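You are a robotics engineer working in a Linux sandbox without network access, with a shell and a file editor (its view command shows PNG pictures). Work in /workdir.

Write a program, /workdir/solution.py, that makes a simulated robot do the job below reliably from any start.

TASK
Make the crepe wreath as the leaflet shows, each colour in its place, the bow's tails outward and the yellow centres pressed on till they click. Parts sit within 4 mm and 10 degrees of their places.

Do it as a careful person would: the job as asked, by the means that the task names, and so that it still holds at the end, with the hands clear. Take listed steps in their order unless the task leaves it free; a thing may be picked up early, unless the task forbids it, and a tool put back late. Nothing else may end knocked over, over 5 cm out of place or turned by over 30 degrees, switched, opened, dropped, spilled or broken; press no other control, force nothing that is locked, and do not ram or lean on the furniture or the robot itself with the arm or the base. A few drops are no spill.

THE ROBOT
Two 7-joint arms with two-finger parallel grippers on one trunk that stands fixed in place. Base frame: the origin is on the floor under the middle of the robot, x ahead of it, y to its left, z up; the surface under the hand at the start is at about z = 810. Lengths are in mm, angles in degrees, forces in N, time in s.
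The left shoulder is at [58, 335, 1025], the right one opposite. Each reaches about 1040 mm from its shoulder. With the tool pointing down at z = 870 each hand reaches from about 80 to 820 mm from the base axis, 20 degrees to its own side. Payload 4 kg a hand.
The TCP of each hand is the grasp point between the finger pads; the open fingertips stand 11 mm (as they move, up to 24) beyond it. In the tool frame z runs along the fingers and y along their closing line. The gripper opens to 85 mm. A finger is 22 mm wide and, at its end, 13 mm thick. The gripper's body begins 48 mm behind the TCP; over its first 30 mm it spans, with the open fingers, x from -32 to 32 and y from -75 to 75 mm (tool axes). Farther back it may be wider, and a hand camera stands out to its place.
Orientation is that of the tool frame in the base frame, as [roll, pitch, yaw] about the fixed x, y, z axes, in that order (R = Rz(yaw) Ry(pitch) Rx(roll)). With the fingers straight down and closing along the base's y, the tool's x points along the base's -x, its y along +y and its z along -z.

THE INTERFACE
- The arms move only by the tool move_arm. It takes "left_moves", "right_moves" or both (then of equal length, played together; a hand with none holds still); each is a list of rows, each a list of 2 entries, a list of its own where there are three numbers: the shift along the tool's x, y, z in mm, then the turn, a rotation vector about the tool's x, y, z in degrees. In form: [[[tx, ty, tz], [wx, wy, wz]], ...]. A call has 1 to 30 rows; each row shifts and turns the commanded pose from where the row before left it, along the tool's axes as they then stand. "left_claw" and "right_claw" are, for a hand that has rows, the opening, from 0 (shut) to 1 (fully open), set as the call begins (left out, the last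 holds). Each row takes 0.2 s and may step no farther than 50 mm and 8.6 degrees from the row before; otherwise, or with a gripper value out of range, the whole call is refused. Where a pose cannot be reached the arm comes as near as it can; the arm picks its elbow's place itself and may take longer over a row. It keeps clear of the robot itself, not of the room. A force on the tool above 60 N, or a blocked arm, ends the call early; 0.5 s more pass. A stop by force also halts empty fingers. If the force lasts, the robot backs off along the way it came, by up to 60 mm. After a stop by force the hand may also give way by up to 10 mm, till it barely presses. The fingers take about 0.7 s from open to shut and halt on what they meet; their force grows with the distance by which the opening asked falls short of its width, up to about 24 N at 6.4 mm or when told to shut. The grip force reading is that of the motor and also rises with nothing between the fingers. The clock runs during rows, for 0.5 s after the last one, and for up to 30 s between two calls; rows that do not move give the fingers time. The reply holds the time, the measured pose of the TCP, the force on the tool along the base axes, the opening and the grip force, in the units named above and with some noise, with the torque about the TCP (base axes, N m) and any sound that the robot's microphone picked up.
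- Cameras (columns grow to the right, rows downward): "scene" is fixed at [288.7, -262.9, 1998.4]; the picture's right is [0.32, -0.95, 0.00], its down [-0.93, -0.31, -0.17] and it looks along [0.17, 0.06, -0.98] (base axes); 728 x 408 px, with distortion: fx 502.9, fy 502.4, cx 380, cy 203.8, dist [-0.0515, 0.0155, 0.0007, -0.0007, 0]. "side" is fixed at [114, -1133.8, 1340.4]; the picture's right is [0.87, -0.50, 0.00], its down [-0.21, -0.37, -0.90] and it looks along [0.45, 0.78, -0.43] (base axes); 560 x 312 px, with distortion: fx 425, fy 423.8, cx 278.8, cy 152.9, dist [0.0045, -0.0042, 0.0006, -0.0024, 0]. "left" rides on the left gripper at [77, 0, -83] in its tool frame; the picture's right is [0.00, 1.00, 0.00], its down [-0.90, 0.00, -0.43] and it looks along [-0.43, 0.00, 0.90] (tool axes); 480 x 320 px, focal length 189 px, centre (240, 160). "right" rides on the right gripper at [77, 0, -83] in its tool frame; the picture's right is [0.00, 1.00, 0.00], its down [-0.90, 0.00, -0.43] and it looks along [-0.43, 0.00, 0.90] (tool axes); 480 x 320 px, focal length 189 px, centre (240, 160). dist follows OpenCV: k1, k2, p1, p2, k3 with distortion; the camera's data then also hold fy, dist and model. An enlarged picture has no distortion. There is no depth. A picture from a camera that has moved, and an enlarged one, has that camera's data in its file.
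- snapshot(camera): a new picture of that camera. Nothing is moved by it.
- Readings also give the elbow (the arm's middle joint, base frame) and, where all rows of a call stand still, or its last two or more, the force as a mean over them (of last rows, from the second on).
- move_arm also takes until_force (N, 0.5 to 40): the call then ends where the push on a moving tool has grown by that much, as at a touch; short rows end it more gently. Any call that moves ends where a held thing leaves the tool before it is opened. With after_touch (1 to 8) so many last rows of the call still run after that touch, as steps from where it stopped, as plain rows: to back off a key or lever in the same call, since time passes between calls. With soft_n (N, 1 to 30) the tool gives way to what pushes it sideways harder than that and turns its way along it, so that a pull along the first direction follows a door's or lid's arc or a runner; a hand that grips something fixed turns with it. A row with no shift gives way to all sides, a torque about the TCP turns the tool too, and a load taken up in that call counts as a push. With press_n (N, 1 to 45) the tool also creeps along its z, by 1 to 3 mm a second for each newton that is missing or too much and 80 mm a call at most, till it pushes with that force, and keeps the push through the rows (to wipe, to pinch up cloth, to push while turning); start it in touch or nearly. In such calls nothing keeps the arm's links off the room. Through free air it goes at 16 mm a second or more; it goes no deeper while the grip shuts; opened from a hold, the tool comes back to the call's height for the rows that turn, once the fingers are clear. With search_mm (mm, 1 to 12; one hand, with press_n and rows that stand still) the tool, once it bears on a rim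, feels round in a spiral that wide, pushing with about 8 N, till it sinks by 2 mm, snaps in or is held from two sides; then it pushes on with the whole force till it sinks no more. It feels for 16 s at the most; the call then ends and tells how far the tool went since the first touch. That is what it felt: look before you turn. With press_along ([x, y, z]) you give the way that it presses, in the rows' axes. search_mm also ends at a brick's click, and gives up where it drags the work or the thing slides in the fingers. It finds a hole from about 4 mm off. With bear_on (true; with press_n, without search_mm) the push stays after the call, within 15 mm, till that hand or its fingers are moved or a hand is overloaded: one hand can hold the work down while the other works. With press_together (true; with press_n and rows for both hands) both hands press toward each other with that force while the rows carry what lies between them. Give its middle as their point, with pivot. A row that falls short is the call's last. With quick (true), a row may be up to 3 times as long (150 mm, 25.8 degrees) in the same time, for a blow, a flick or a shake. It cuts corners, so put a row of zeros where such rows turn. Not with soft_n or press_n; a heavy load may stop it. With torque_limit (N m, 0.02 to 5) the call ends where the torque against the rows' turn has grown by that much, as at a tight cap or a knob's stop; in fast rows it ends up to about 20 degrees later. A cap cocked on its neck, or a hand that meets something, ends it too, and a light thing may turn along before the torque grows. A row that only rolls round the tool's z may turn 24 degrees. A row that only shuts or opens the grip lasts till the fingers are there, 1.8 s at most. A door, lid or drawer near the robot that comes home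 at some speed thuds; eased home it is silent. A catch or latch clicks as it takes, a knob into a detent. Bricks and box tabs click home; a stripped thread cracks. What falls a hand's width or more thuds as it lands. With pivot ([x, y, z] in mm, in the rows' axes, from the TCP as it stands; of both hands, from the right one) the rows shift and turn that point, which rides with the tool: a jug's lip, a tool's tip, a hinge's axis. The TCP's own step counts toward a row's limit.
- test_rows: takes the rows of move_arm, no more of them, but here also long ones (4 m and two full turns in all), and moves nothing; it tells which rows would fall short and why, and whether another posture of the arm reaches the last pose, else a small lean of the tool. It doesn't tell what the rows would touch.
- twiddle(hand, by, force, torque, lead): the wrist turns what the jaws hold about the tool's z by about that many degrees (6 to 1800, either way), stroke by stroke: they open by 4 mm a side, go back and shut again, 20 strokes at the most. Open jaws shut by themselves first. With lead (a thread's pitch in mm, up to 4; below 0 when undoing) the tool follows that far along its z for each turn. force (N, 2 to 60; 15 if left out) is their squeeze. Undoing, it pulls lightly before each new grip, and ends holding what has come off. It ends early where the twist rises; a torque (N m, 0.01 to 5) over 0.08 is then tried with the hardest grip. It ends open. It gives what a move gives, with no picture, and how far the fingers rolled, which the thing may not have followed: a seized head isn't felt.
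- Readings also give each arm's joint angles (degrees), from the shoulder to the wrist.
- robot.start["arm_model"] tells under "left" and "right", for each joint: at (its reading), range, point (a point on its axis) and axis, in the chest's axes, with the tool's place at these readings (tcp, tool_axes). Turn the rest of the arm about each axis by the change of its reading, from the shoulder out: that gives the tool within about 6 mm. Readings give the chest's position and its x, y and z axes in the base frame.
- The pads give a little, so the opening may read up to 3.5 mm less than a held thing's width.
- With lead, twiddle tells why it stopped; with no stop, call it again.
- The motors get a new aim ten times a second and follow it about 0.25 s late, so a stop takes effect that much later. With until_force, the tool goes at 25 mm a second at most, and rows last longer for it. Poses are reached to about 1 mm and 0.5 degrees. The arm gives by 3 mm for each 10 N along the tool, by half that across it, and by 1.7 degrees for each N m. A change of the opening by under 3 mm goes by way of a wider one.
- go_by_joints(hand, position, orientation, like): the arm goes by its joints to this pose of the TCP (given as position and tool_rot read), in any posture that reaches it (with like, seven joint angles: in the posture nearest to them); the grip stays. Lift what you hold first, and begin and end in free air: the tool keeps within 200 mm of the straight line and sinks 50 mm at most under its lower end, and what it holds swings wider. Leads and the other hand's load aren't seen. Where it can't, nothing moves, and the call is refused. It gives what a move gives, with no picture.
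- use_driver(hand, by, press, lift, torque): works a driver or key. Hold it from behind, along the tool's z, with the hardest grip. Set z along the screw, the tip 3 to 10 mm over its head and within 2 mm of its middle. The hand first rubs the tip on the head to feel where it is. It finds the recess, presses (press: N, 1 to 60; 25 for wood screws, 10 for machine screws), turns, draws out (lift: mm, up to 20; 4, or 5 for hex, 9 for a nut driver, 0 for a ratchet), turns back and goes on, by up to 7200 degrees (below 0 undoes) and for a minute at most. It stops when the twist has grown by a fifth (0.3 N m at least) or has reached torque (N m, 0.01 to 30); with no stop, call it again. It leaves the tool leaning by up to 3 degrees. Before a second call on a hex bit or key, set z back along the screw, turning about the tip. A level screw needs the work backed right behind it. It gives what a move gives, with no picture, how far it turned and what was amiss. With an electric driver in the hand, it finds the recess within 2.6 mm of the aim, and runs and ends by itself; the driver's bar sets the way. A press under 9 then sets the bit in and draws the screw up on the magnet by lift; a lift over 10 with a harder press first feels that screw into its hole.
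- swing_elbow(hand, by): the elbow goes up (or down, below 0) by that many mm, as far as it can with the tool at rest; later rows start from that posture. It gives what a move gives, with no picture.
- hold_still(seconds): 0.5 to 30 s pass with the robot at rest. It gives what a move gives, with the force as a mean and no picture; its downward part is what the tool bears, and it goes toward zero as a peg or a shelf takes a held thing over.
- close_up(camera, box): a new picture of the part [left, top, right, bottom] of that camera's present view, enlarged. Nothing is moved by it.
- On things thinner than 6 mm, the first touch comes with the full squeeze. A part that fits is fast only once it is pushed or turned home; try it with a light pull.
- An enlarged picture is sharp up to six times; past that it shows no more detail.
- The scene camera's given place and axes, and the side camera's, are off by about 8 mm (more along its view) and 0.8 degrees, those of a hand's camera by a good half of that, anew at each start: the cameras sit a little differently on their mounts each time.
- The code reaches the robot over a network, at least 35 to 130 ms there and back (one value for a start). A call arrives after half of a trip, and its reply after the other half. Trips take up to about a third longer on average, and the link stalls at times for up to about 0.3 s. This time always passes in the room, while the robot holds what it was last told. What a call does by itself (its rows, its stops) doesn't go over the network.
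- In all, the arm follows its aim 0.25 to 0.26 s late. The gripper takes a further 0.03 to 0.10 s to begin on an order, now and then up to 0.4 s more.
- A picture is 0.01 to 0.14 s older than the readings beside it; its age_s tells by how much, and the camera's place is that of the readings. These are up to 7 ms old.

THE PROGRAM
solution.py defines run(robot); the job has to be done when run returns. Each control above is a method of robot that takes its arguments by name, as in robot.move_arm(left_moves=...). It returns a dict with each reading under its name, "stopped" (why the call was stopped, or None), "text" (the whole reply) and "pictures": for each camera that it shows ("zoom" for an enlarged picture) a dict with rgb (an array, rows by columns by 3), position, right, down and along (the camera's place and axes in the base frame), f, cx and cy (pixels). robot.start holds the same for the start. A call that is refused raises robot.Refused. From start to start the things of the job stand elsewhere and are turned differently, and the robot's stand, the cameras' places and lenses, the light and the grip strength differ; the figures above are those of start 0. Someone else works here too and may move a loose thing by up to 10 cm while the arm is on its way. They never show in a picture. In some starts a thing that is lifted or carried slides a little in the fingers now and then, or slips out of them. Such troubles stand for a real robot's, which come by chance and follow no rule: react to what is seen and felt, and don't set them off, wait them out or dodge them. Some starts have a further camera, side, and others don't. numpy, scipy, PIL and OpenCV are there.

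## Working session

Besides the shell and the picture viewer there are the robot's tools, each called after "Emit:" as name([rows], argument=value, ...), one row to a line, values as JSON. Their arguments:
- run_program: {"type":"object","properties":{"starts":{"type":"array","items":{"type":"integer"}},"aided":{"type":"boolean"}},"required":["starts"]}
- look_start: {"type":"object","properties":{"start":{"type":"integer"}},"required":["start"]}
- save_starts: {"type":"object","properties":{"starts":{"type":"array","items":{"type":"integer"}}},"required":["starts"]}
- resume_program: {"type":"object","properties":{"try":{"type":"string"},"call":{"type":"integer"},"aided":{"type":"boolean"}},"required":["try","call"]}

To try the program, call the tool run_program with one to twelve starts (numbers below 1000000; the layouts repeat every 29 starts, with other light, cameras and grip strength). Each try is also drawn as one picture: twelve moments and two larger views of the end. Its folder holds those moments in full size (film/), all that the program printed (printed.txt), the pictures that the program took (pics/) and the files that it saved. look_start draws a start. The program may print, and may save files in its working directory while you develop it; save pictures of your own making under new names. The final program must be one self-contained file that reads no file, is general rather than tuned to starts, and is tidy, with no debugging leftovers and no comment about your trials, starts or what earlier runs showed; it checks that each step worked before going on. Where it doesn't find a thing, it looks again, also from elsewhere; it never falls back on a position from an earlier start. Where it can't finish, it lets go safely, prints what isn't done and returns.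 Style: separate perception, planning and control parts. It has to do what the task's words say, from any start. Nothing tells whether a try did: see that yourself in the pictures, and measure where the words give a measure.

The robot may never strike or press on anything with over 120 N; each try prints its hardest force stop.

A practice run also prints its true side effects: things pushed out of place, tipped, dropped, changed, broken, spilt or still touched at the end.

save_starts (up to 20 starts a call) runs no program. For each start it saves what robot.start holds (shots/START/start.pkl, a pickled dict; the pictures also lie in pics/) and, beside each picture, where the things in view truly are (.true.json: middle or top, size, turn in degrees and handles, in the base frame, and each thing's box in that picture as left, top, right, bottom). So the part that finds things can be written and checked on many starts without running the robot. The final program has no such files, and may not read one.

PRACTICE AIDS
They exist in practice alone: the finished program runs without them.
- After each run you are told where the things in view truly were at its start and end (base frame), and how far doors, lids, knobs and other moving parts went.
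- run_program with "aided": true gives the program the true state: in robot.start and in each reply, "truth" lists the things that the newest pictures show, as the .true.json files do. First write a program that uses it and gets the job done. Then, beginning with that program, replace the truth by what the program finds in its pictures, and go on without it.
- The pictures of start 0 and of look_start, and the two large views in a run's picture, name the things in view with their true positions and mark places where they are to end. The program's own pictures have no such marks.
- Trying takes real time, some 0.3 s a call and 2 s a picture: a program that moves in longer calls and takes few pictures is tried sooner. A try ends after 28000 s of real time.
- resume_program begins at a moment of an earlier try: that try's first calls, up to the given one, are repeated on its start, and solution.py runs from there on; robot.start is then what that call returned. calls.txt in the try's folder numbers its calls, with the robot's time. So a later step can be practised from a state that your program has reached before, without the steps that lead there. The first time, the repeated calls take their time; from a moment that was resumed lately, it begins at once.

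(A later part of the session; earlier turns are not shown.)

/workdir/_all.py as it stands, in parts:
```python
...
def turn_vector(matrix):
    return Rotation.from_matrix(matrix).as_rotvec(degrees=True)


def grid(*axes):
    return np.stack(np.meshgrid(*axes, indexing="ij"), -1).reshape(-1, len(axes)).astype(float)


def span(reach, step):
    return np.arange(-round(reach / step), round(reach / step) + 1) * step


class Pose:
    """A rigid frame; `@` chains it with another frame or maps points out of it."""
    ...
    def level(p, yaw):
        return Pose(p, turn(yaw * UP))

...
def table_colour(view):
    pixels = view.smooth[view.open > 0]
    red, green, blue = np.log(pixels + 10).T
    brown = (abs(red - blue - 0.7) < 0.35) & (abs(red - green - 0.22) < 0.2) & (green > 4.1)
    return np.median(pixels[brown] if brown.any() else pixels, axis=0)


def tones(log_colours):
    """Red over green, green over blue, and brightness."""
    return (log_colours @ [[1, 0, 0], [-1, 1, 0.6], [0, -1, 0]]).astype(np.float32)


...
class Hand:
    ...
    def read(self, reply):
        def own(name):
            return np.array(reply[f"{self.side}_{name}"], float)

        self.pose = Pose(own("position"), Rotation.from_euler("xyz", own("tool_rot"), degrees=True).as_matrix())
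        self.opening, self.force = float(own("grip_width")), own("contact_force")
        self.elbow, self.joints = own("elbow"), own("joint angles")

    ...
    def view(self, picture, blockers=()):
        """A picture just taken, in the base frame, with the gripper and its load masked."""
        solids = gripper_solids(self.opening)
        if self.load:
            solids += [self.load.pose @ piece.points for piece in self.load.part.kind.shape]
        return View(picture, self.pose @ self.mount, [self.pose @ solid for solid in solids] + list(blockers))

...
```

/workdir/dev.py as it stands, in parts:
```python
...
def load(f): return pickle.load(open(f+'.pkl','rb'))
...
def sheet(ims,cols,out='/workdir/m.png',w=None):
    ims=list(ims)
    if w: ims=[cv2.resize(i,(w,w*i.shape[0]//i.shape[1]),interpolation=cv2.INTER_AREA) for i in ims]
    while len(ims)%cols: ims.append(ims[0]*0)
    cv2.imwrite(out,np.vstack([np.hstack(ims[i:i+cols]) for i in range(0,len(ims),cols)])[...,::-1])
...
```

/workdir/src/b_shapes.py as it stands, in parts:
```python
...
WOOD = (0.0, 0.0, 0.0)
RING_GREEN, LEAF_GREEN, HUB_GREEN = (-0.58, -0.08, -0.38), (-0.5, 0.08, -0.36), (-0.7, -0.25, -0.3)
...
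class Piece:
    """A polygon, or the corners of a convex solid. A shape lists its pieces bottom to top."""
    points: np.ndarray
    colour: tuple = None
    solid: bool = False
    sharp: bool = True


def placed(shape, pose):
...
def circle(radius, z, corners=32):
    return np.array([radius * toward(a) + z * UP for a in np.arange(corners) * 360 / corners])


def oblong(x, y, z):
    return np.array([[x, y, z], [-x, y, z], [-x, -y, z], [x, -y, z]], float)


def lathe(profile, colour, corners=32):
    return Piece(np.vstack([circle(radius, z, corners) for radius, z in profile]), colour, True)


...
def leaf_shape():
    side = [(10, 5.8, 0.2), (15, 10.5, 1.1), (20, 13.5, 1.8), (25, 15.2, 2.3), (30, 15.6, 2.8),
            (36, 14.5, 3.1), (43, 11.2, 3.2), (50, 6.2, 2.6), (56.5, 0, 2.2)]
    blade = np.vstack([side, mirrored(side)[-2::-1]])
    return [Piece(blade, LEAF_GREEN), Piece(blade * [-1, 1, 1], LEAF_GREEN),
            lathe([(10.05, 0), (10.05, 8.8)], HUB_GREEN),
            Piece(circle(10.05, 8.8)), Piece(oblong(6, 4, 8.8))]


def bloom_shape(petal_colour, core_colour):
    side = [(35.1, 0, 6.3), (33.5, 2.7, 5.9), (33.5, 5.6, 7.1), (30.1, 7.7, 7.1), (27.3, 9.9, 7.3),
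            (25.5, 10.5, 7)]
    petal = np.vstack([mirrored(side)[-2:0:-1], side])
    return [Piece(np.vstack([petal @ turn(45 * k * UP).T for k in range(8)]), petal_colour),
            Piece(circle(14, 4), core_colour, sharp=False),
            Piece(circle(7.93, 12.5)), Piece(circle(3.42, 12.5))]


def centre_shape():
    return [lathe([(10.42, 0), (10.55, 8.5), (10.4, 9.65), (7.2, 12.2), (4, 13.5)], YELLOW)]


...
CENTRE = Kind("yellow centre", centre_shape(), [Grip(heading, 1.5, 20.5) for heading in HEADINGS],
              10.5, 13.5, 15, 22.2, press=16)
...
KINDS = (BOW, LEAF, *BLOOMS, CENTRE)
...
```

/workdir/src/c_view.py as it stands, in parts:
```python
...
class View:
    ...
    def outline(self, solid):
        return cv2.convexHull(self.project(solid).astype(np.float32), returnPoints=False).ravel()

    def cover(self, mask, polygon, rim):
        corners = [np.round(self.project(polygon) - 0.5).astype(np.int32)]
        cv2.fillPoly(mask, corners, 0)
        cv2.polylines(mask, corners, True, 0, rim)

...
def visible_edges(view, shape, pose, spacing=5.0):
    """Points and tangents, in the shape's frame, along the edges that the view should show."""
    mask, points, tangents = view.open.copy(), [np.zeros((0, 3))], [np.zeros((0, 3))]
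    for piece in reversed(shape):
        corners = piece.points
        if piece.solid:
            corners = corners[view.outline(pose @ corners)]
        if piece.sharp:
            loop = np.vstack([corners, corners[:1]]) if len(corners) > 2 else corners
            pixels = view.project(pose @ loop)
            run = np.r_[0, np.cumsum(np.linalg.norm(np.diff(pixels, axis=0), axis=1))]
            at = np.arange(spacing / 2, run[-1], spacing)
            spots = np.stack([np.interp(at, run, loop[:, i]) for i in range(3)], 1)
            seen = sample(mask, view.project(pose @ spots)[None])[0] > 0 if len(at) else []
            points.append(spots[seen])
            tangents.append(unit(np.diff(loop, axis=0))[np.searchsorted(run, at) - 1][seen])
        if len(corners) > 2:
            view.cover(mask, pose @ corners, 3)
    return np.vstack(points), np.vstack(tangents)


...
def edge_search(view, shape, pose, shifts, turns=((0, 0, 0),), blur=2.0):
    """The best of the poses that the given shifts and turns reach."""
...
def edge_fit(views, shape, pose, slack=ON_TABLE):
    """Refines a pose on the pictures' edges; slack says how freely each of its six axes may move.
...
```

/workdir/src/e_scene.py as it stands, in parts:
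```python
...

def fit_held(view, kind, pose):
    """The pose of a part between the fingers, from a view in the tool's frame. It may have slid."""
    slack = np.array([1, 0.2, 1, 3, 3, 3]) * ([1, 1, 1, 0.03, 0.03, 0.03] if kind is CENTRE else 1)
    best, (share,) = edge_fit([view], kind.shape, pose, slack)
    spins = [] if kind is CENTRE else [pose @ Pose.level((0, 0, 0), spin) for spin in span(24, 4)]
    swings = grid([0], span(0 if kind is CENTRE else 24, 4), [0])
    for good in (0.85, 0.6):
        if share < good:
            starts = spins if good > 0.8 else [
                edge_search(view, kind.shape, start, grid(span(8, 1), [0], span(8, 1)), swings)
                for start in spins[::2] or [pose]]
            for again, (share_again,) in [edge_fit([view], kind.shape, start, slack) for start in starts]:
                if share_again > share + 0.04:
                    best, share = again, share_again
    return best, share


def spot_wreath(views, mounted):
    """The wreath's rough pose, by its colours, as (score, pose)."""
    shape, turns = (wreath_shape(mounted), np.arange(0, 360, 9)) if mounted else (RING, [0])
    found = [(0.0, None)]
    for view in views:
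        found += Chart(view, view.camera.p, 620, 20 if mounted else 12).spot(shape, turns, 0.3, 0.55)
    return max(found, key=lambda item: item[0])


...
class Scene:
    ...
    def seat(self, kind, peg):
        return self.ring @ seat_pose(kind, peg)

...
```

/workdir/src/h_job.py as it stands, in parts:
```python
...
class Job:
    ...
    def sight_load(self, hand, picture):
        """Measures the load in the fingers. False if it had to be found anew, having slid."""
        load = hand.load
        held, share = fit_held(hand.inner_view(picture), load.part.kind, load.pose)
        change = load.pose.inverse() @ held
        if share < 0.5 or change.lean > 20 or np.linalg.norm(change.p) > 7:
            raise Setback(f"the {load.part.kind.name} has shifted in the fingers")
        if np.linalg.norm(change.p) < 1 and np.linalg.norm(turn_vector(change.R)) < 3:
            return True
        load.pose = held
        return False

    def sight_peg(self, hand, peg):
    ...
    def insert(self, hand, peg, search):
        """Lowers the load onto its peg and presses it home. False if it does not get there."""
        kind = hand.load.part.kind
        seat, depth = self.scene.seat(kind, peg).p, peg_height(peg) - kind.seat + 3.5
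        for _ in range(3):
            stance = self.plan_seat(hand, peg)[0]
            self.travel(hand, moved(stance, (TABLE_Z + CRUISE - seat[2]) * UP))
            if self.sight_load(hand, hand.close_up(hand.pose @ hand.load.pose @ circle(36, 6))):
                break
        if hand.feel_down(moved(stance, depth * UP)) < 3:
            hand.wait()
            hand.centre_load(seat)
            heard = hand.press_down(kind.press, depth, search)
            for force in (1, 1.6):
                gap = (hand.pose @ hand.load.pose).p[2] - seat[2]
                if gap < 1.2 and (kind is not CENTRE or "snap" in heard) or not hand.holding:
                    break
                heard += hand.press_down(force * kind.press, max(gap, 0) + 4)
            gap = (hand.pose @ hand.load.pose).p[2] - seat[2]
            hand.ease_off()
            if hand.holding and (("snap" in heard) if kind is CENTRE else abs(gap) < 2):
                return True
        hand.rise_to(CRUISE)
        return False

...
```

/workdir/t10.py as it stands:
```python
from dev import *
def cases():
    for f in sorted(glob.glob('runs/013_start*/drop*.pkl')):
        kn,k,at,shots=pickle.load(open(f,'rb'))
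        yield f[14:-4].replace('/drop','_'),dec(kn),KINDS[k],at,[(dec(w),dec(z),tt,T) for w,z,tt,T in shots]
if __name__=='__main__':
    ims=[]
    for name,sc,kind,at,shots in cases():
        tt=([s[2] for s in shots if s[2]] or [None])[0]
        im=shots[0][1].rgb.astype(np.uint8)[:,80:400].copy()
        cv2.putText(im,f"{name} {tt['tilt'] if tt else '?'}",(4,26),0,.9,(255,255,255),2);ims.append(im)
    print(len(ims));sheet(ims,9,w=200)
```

View /workdir/m.png

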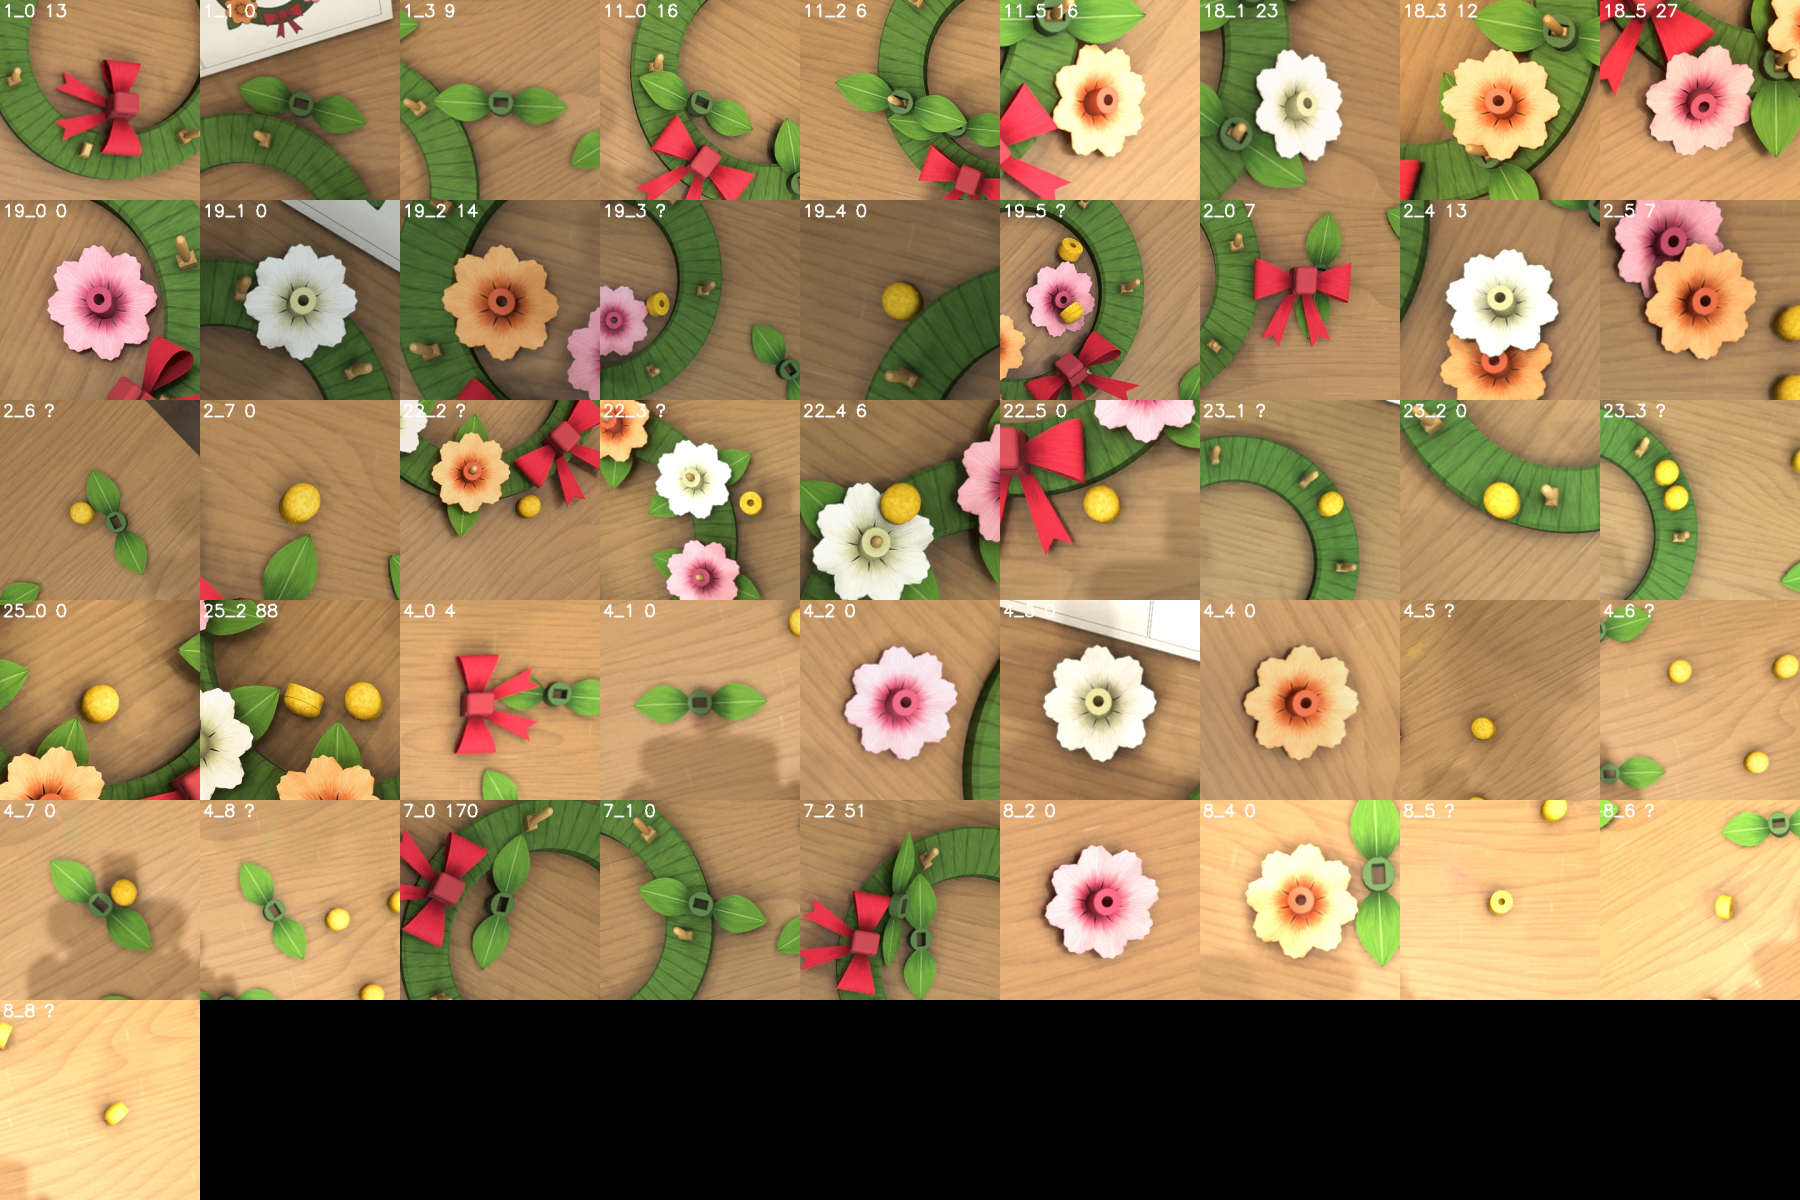

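```bash
cd /workdir; python - <<'E'
def sub(f,a,b):
    s=open(f).read(); assert s.count(a)==1,(f,a,s.count(a)); open(f,'w').write(s.replace(a,b))
f='src/e_scene.py'
s=open(f).read()
i=s.index('def fit_held'); j=s.index('def spot_wreath')
s=s[:i]+'''def fit_held(view, kind, pose):
    """The pose of a part in the tool's frame: the given one, unless another fits clearly better."""
    slack = np.array([1, 0.2, 1, 3, 3, 3]) * ([1, 1, 1, 0.03, 0.03, 0.03] if kind is CENTRE else 1)
    (share,) = edge_fit([view], kind.shape, pose, slack / 12)[1]
    if share > 0.82:
        return pose, share
    turns = [0] if kind is CENTRE else span(20, 4)
    starts = [pose @ Pose.level((0, 0, 0), spin) for spin in turns]
    fits = [edge_fit([view], kind.shape, start, slack) for start in starts]
    if max(fit[1][0] for fit in fits) < 0.75:
        shifts, swings = grid(span(8, 1), [0], span(8, 1)), grid([0], turns, [0])
        fits += [edge_fit([view], kind.shape, edge_search(view, kind.shape, start, shifts, swings), slack)
                 for start in starts[1::2] or starts]
    other, (other_share,) = max(fits, key=lambda fit: fit[1][0] - np.linalg.norm(fit[0].p - pose.p) / 60)
    return (other, other_share) if other_share > share + 0.14 else (pose, share)


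'''+s[j:]
open(f,'w').write(s)
f='src/h_job.py'
sub(f,'''        if np.linalg.norm(change.p) < 1 and np.linalg.norm(turn_vector(change.R)) < 3:
            return True
        load.pose = held
        return False
''','''        unmoved, load.pose = held is load.pose, held
        return unmoved
''')
sub(f,"hand.load.pose @ circle(36, 6)","hand.load.pose @ circle(55, 6)")
sub(f,"abs(gap) < 2)","abs(gap) < 3.5)")
f='src/b_shapes.py'
sub(f,'''    sharp: bool = True
''','''    sharp: bool = True
    facing: int = 0     # 1 if it shows only from above, -1 only from below
''')
sub(f,"Piece(circle(10.05, 8.8)), Piece(oblong(6, 4, 8.8))]","Piece(circle(10.05, 8.8), facing=1), Piece(oblong(6, 4, 8.8), facing=1)]")
sub(f,"    return [Piece(blade, LEAF_GREEN), Piece(blade * [-1, 1, 1], LEAF_GREEN),","    return [Piece(oblong(6, 4, 0), facing=-1), Piece(circle(10.05, 0), facing=-1),\n            Piece(blade, LEAF_GREEN), Piece(blade * [-1, 1, 1], LEAF_GREEN),")
sub(f,"    return [Piece(np.vstack([petal @","    return [Piece(circle(3.42, 0), facing=-1),\n            Piece(np.vstack([petal @")
sub(f,"Piece(circle(7.93, 12.5)), Piece(circle(3.42, 12.5))]","Piece(circle(7.93, 12.5), facing=1), Piece(circle(3.42, 12.5), facing=1)]")
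sub(f,"    return [lathe([(10.42, 0),","    return [Piece(circle(3.3, 0), facing=-1), Piece(circle(10.42, 0), facing=-1),\n            lathe([(10.42, 0),")
f='src/c_view.py'
sub(f,'''    for piece in reversed(shape):
        corners = piece.points
''','''    side = 1 if (view.camera.p - pose.p) @ pose.R[:, 2] > 0 else -1
    for piece in [piece for piece in shape[::-side] if piece.facing != -side]:
        corners = piece.points
''')
E
cat > src/ea_fallen.py <<'E'
E
rm src/ea_fallen.py
cat > fallen.py <<'E'
from dev import *
from t10 import cases

def colour_evidence(view, kind, lookalikes):
    """Per pixel, 1 for the kind's colours and -1 for others; 0 on things that share its colours."""
    table = table_colour(view) + 10
    own = {piece.colour for piece in kind.shape} - {None}
    others = {piece.colour for other in KINDS for piece in other.shape} - own - {None} | {WOOD, RING_GREEN}
    tone = tones(np.log((view.smooth + 10) / table))

    def nearest(colours):
        palette = tones(np.minimum(list(colours), np.log(265 / table)))
        return np.linalg.norm((tone[..., None, :] - palette) * [1, 1, 0.4], axis=-1).min(-1)

    telling = view.open.copy()
    for points in lookalikes:
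        view.cover(telling, points[view.outline(points)], 3)
    return (np.tanh((nearest(others) - nearest(own)) / 0.06) * telling).astype(np.float32)

def lookalikes(sc,kind):
    poses=[p.pose for p in sc.loose if p.kind is kind]+[sc.seat(*m) for m in sc.mounted if m[0] is kind]
    return [pose@piece.points for pose in poses for piece in kind.shape if piece.colour]
if __name__=='__main__':
    ims=[]
    for name,sc,kind,at,shots in cases():
        if name not in '1_0 1_3 11_0 11_2 11_5 18_1 18_3 18_5 19_2 22_4 7_0 7_2 8_4 8_6 19_1 2_5 25_2 23_2'.split(): continue
        for v in shots[0][:2]:
            e=colour_evidence(v,kind,lookalikes(sc,kind))
            im=np.repeat((e*127+128).astype(np.uint8)[...,None],3,2)
            cv2.putText(im,name,(4,26),0,.9,(255,255,0),2);ims.append(im)
    sheet(ims,6,w=300)
E
python fallen.py
```

```text
(no output)
```

View /workdir/m.png

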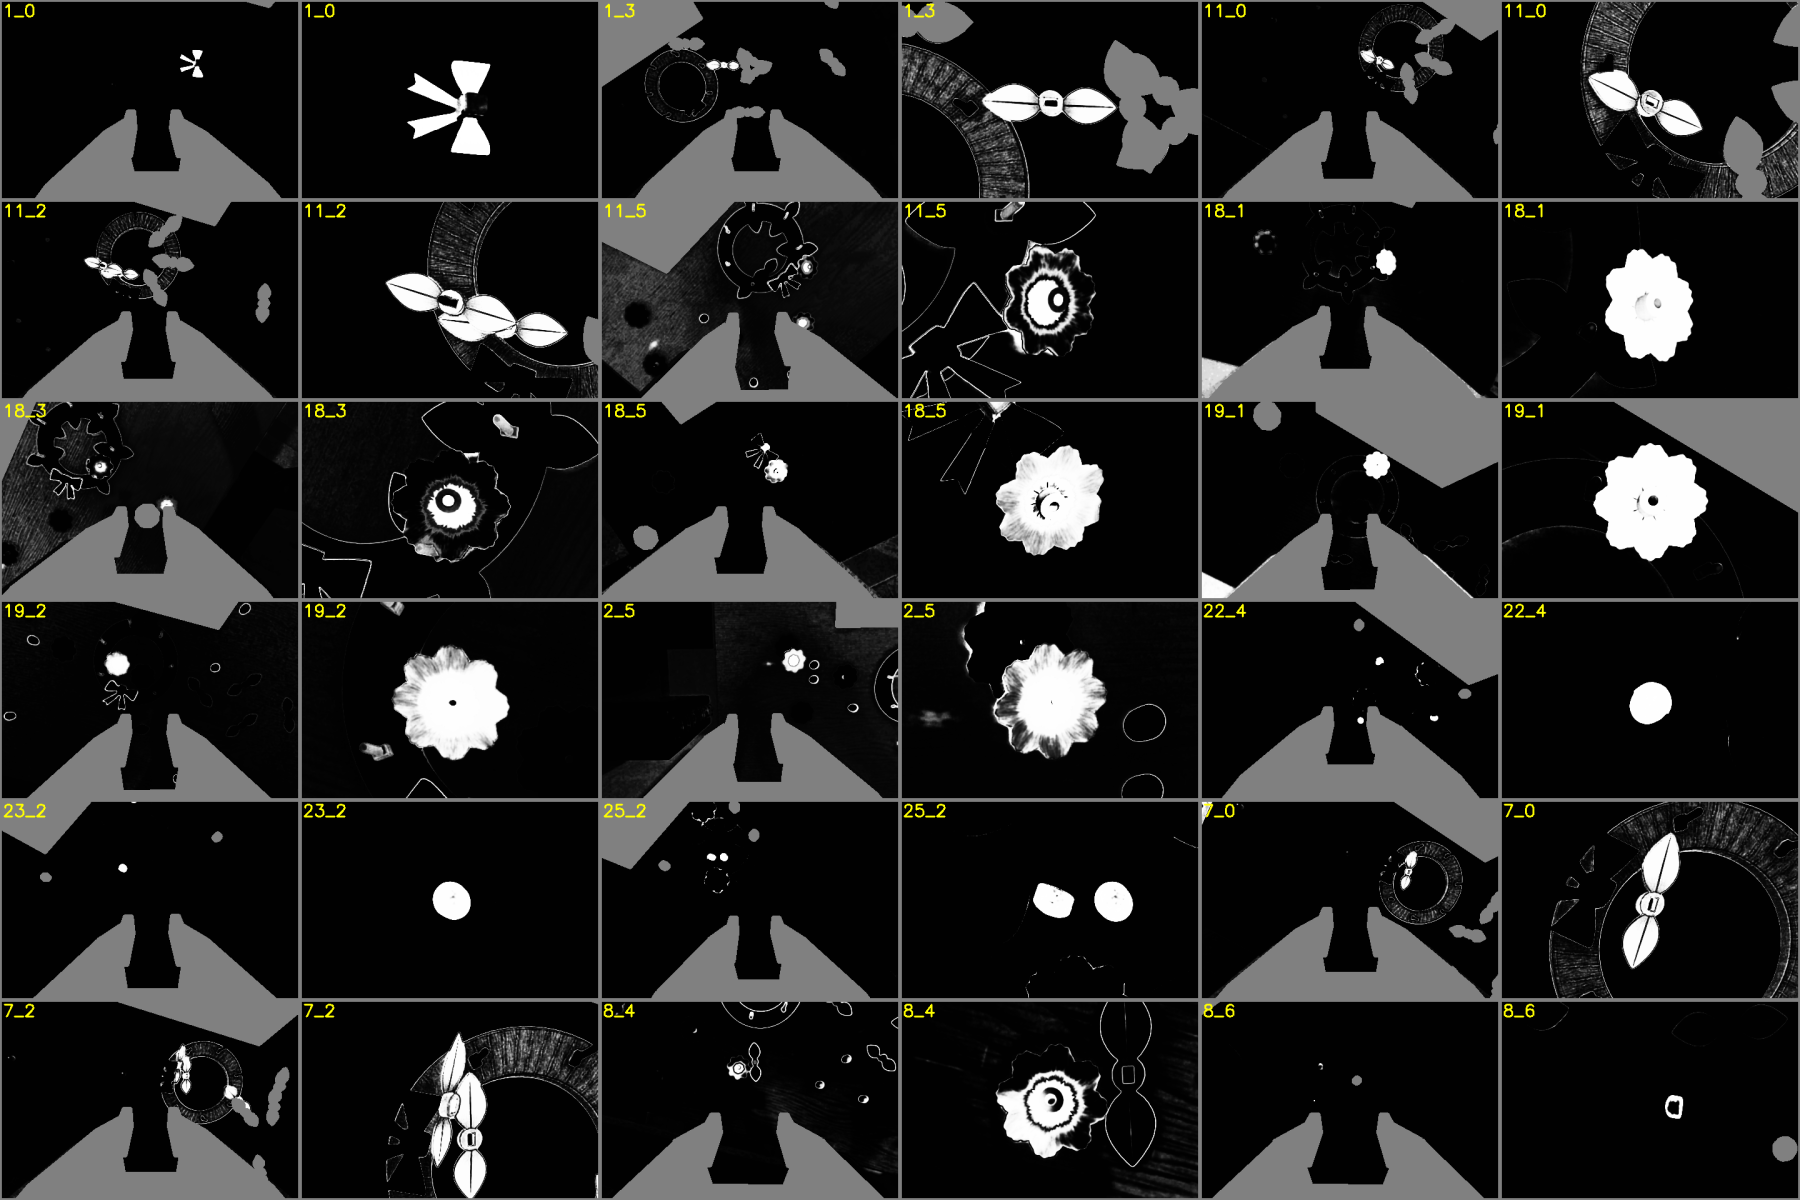

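```bash
cd /workdir; ls; cat build.sh; wc -l src/*; cat src/a_common.py src/b_shapes.py
```

```text
_all.py
ba.pkl
ba.py
ba2.pkl
ba2.py
base.py
base2.py
build.sh
col.py
dev.py
devtail.py
droptail.py
dry.py
e1.py
e2.py
e3.py
fallen.py
fing.pkl
fing.py
geo.py
lay.py
m.png
m2.png
meas.py
mont.py
mounts.pkl
mounts.py
pics
runs
scene0.pkl
scene14.pkl
scene15.pkl
scene17.pkl
scene21.pkl
scene24.pkl
scene26.pkl
scene3.pkl
scene8.pkl
scene9.pkl
shots
solution.py
src
src_v1
start0
stats.py
t1.py
t10.py
t2.py
t3.py
t4.py
t5.py
t6.py
t7.py
t8.py
t9.py
tr.py
tri.py
tune.py
tune2.py
vis.py
#!/bin/bash
cd /workdir; cat src/[a-y]_*.py > solution.py
if [ "$1" != final ]; then echo '_TRACED="advance confirm survey find_wreath find_key search_near pick examine take set_down sight_peg sight_load insert mount inspect recover withdraw cross_ check_wreath reseat"' >> solution.py; cat devtail.py >> solution.py; fi
python -c "import solution" && wc -l solution.py
  128 src/a_common.py
  225 src/b_shapes.py
  166 src/c_view.py
  106 src/d_spot.py
  151 src/e_scene.py
  267 src/f_plan.py
  209 src/g_hand.py
  364 src/h_job.py
 1616 total
"""Makes the crepe wreath: bow, leaves, blooms and centres, in the leaflet's order.

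The file has five parts: geometry, shapes, perception, planning and control; the job at its
end joins them. Lengths are in mm, angles in degrees, forces in N.
"""
from collections import Counter
from contextlib import suppress
from dataclasses import dataclass, field, replace

import cv2
import numpy as np
from scipy.optimize import least_squares
from scipy.spatial import ConvexHull, cKDTree
from scipy.spatial.transform import Rotation


# ======================================================================================
# Geometry
# ======================================================================================

UP = np.array([0.0, 0.0, 1.0])
TABLE_Z = 810.0


def wrap(angle, period=360.0):
    return (angle + period / 2) % period - period / 2


def bearing(vector):
    return np.degrees(np.arctan2(vector[..., 1], vector[..., 0]))


def toward(angle):
    angle = np.radians(angle)
    return np.stack([np.cos(angle), np.sin(angle), np.zeros_like(angle)], -1)


def unit(vectors):
    return vectors / (np.linalg.norm(vectors, axis=-1, keepdims=True) + 1e-12)


def angle_between(a, b):
    return np.degrees(np.arccos(np.clip((unit(a) * unit(b)).sum(-1), -1, 1)))


def apart(a, b):
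    """Distance between points, seen from above."""
    return np.linalg.norm(np.asarray(a)[..., :2] - np.asarray(b)[..., :2], axis=-1)


def turn(vector):
    return Rotation.from_rotvec(vector, degrees=True).as_matrix()


def turn_vector(matrix):
    return Rotation.from_matrix(matrix).as_rotvec(degrees=True)


def grid(*axes):
    return np.stack(np.meshgrid(*axes, indexing="ij"), -1).reshape(-1, len(axes)).astype(float)


def span(reach, step):
    return np.arange(-round(reach / step), round(reach / step) + 1) * step


class Pose:
    """A rigid frame; `@` chains it with another frame or maps points out of it."""

    def __init__(self, p=(0, 0, 0), R=np.eye(3)):
        self.p, self.R = np.array(p, float), np.array(R, float)

    @staticmethod
    def level(p, yaw):
        return Pose(p, turn(yaw * UP))

    def __matmul__(self, other):
        if isinstance(other, Pose):
            return Pose(self @ other.p, self.R @ other.R)
        return np.asarray(other, float) @ self.R.T + self.p

    def inverse(self):
        return Pose(-self.p @ self.R, self.R.T)

    def shifted(self, by):
        return Pose(self.p + by, self.R)

    def nudged(self, by):
        """Shifted by by[:3] and turned in place by by[3:], both along the outer axes."""
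        return Pose(self.p + by[:3], turn(by[3:]) @ self.R)

    @property
    def yaw(self):
        return bearing(self.R[:, 0])

    @property
    def lean(self):
        return angle_between(self.R[:, 2], UP)


# A stance is a tool pose with a level closing line, as (x, y, z, heading, tilt): the camera's
# side faces the heading, and the fingers swing that way from straight down by the tilt.

def tool_axes(stances):
    ahead, tilt = toward(stances[..., 3]), np.radians(stances[..., 4:])
    x, z = ahead * np.cos(tilt) + UP * np.sin(tilt), ahead * np.sin(tilt) - UP * np.cos(tilt)
    return np.stack([x, np.cross(z, x), z], -1)


def pose_of(stance):
    return Pose(stance[:3], tool_axes(stance))


def stance_of(pose):
    heading, fingers = bearing(pose.R[:, 1]) + 90, pose.R[:, 2]
    return np.r_[pose.p, heading, np.degrees(np.arctan2(fingers @ toward(heading), -fingers[2]))]


def moved(stances, by):
    return np.concatenate([stances[..., :3] + by, stances[..., 3:]], -1)


def on_frames(frames, stances):
    """Stances given in a level frame, placed on each of the frames."""
    return np.array([np.c_[frame @ stances[:, :3], stances[:, 3] + frame.yaw, stances[:, 4]]
                     for frame in frames])


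# ======================================================================================
# Shapes
# ======================================================================================

# Colours, as the logarithms of red, green and blue over those of the table top.
WOOD = (0.0, 0.0, 0.0)
RING_GREEN, LEAF_GREEN, HUB_GREEN = (-0.58, -0.08, -0.38), (-0.5, 0.08, -0.36), (-0.7, -0.25, -0.3)
RED, YELLOW = (0.12, -0.9, -0.32), (0.24, 0.25, -0.42)


@dataclass
class Piece:
    """A polygon, or the corners of a convex solid. A shape lists its pieces bottom to top."""
    points: np.ndarray
    colour: tuple = None
    solid: bool = False
    sharp: bool = True
    facing: int = 0     # 1 if it shows only from above, -1 only from below


def placed(shape, pose):
    return [replace(piece, points=pose @ piece.points) for piece in shape]


def circle(radius, z, corners=32):
    return np.array([radius * toward(a) + z * UP for a in np.arange(corners) * 360 / corners])


def oblong(x, y, z):
    return np.array([[x, y, z], [-x, y, z], [-x, -y, z], [x, -y, z]], float)


def lathe(profile, colour, corners=32):
    return Piece(np.vstack([circle(radius, z, corners) for radius, z in profile]), colour, True)


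def block(layers, colour):
    return Piece(np.vstack([oblong(*layer) for layer in layers]), colour, True)


def mirrored(points):
    return np.array(points, float) * [1, -1, 1]


def bow_shape():
    """The knot stands on the origin and the tails point along x."""
    tail = np.array([(11, 2.4, 1), (56.3, 15.3, 1), (46.6, 21, 0.8), (49.6, 31.9, 1), (8.9, 10.1, 1)])
    rim = np.array([(4.9, 9.1, 6.9), (5.7, 11, 8.3), (14.4, 34.5, 15), (16.8, 41.3, 11),
                    (17, 41.9, 6.5), (15.2, 37.4, 0)])
    loop = np.vstack([rim, rim * [-1, 1, 1]])
    return [Piece(tail, RED), Piece(mirrored(tail), RED),
            Piece(loop, RED, True), Piece(mirrored(loop), RED, True),
            block([(11, 8.9, 0), (10.7, 8.9, 18.8), (8.4, 8.6, 19.3)], RED)]


def leaf_shape():
    side = [(10, 5.8, 0.2), (15, 10.5, 1.1), (20, 13.5, 1.8), (25, 15.2, 2.3), (30, 15.6, 2.8),
            (36, 14.5, 3.1), (43, 11.2, 3.2), (50, 6.2, 2.6), (56.5, 0, 2.2)]
    blade = np.vstack([side, mirrored(side)[-2::-1]])
    return [Piece(oblong(6, 4, 0), facing=-1), Piece(circle(10.05, 0), facing=-1),
            Piece(blade, LEAF_GREEN), Piece(blade * [-1, 1, 1], LEAF_GREEN),
            lathe([(10.05, 0), (10.05, 8.8)], HUB_GREEN),
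            Piece(circle(10.05, 8.8), facing=1), Piece(oblong(6, 4, 8.8), facing=1)]


def bloom_shape(petal_colour, core_colour):
    side = [(35.1, 0, 6.3), (33.5, 2.7, 5.9), (33.5, 5.6, 7.1), (30.1, 7.7, 7.1), (27.3, 9.9, 7.3),
            (25.5, 10.5, 7)]
    petal = np.vstack([mirrored(side)[-2:0:-1], side])
    return [Piece(circle(3.42, 0), facing=-1),
            Piece(np.vstack([petal @ turn(45 * k * UP).T for k in range(8)]), petal_colour),
            Piece(circle(14, 4), core_colour, sharp=False),
            Piece(circle(7.93, 12.5), facing=1), Piece(circle(3.42, 12.5), facing=1)]


def centre_shape():
    return [Piece(circle(3.3, 0), facing=-1), Piece(circle(10.42, 0), facing=-1),
            lathe([(10.42, 0), (10.55, 8.5), (10.4, 9.65), (7.2, 12.2), (4, 13.5)], YELLOW)]


def pin_shape(start):
    return [lathe([(3, start), (3, 27.8), (1.6, 30)], WOOD, 16)]


RING_TOP, RING_RADIUS, PEG_CIRCLE, PEGS = 14.0, 120.0, 100.0, 7
RING = [lathe([(RING_RADIUS, 0), (RING_RADIUS, 10.9), (117.1, 13.9)], RING_GREEN, 96),
        Piece(circle(80, 11), WOOD, sharp=False)]
RING_SEGMENTS = [np.array([radius * toward(start + angle) + z * UP for radius in (80, RING_RADIUS)
                           for angle in (0, 7.5, 15) for z in (0, RING_TOP)])
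                 for start in range(0, 360, 15)]
KEY = [block([(5.55, 3.55, 0), (5.55, 3.55, 10.2), (4.5, 2.5, 12.5)], WOOD),
       Piece(oblong(4.5, 2.5, 12.5))]
PIN = [block([(5.5, 3.5, 0), (5.5, 3.5, 6), (4.5, 2.6, 8.3)], WOOD)] + pin_shape(8.3)


@dataclass
class Grip:
    heading: float      # of the hand, in the part's frame
    tip_height: float   # of the fingertips over the part's base
    width: float

    @property
    def opening(self):
        return self.width + 11


@dataclass(eq=False)
class Kind:
    name: str
    shape: list
    grips: list
    radius: float       # of its whole outline
    height: float
    symmetry: int       # the turn after which it looks the same
    seat: float         # the height of its base over the ring's top, once it is on
    press: float = 8.0  # the force that brings it home

    @property
    def turns(self):
        return np.arange(0, self.symmetry, 15) if self.symmetry > 45 else [0]


def bloom(colour, petal_colour, core_colour):
    return Kind(f"{colour} bloom", bloom_shape(petal_colour, core_colour),
                [Grip(heading, 6.4, 15.6) for heading in HEADINGS], 35, 12.5, 45, 9)


HEADINGS = np.arange(0, 360, 15)
BOW = Kind("bow", bow_shape(), [Grip(90, 4, 22.2), Grip(270, 4, 22.2), Grip(0, 11.8, 17.8),
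                                Grip(180, 11.8, 17.8)], 59, 19.3, 360, 0)
LEAF = Kind("leaf pair", leaf_shape(), [Grip(heading, 2.6 if heading % 180 else 1.2, 20.1)
                                        for heading in HEADINGS], 57, 8.8, 180, 0)
WHITE = bloom("white", (0.37, 0.6, 0.92), (0.2, 0.42, 0.55))
PINK = bloom("pink", (0.36, 0.26, 0.68), (0.05, -0.42, 0.15))
ORANGE = bloom("orange", (0.37, 0.26, 0.15), (0.16, -0.24, -0.36))
CENTRE = Kind("yellow centre", centre_shape(), [Grip(heading, 1.5, 20.5) for heading in HEADINGS],
              10.5, 13.5, 15, 22.2, press=16)
BLOOMS = (PINK, WHITE, ORANGE)
KINDS = (BOW, LEAF, *BLOOMS, CENTRE)

# The leaflet's steps, as (kind, peg). Peg 0 is the short key; the rest count anticlockwise.
STEPS = ([(BOW, 0)] + [(LEAF, peg) for peg in range(1, PEGS)]
         + [(BLOOMS[(peg - 1) % 3], peg) for peg in range(1, PEGS)]
         + [(CENTRE, peg) for peg in range(1, PEGS)])


def peg_pose(peg):
    """The foot of a peg in the ring's frame, x pointing outward."""
    angle = peg * 360 / PEGS
    return Pose.level(PEG_CIRCLE * toward(angle) + RING_TOP * UP, angle)


def peg_height(peg):
    return 30.0 if peg else 12.5


def seat_pose(kind, peg):
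    """Where a part belongs in the ring's frame. Petals line up with the bow, leaves with the peg."""
    foot = peg_pose(peg)
    return Pose.level(foot.p + kind.seat * UP, 0 if kind in BLOOMS else foot.yaw)


def stack_shape(mounted, peg):
    """A peg with the mounted parts that are on it, in the peg's frame."""
    kinds = [kind for kind, on in mounted if on == peg]
    if not kinds:
        return PIN if peg else KEY
    shape, top = [], kinds[-1].seat + kinds[-1].height
    for kind in kinds:
        shape += placed(kind.shape, peg_pose(peg).inverse() @ seat_pose(kind, peg))
    return shape + (pin_shape(top) if top < peg_height(peg) else [])


def wreath_shape(mounted):
    """The ring with its pegs and the parts, given as (kind, peg), that are on it."""
    return RING + [piece for peg in range(PEGS)
                   for piece in placed(stack_shape(mounted, peg), peg_pose(peg))]


def filled(shape):
    """Points spread through a shape's pieces."""
    points = []
    for piece in shape:
        rim = np.vstack([piece.points, (piece.points + np.roll(piece.points, 1, 0)) / 2])
        points += [rim * share + rim.mean(0) * (1 - share) for share in (1, 0.75, 0.5, 0.25)]
    return np.vstack(points)


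# The leaflet's card leans back from its lower edge, which lies along y through the origin.
CARD_WIDTH, CARD_BACK, CARD_TOP, WALL_BEHIND_CARD = 422.0, 153.0, 263.0, 223.0
CARD_STAND = grid([0, 1], [-CARD_WIDTH / 2, CARD_WIDTH / 2], [0, CARD_TOP])
CARD_STAND[:, 0] = np.where(CARD_STAND[:, 0] + CARD_STAND[:, 2] > 0, CARD_BACK, 0)

FINGER_WIDTH, FINGER_REACH, FULLY_OPEN = 22.0, 24.1, 85.0


def finger_reach(opening):
    """How far beyond the TCP the fingertips stand."""
    return np.interp(opening, [0, 21, 42, 65, 85], [23.9, FINGER_REACH, 22.4, 18, 11.5])


def gripper_solids(opening):
    """What the hand's own camera sees of the gripper, in the tool's frame."""
    tip, inner = finger_reach(opening), opening / 2
    finger = grid([-11.5, 11.5], [inner, inner + 7.5], [tip, tip - 38])
    joint = grid([-14, 14], [inner + 6, inner + 20], [tip - 36])
    link = np.vstack([grid([-7, 7], [inner + 11], [tip - 10]), joint])
    knuckle = np.vstack([joint, grid([-14, 14], [inner / 4 + 50], [-52, -85])])
    strut = np.vstack([grid([-19, 19], [inner + 3, inner + 17], [tip - 42]),
                       grid([-19, 19], [8, 22], [-60])])
    side = [finger, link, knuckle, strut]
    return side + [mirrored(solid) for solid in side] + [grid([-20, 17], [-35, 35], [-48, -62])]


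# Straight edges on one side of the fully open gripper, in the tool's frame, as their two ends.
GRIPPER_EDGES = np.array([
    [10.81, -49.51, -24.61, 10.83, -49.43, 5.09], [10.86, -44.34, -24.69, 10.93, -44.27, 4.87],
    [11.05, -48.30, -26.16, 11.14, -44.58, -26.21], [10.00, -49.42, 9.42, 9.59, -44.28, 9.87],
    [5.88, -42.88, 11.74, -4.54, -42.88, 11.73], [-11.47, -42.98, 6.16, -11.30, -42.89, -24.96],
    [-11.53, -45.73, -25.67, -11.89, -43.53, -25.39], [16.76, -30.27, -47.98, 16.97, -22.94, -56.55],
    [10.14, -14.92, -48.16, 10.11, -8.36, -48.16], [10.13, -7.25, -48.34, 10.16, -1.89, -49.75],
    [9.66, -15.54, -49.35, 7.32, -16.13, -51.56], [7.01, -56.24, -21.39, 6.56, -56.55, -11.38],
]).reshape(-1, 2, 3)
```

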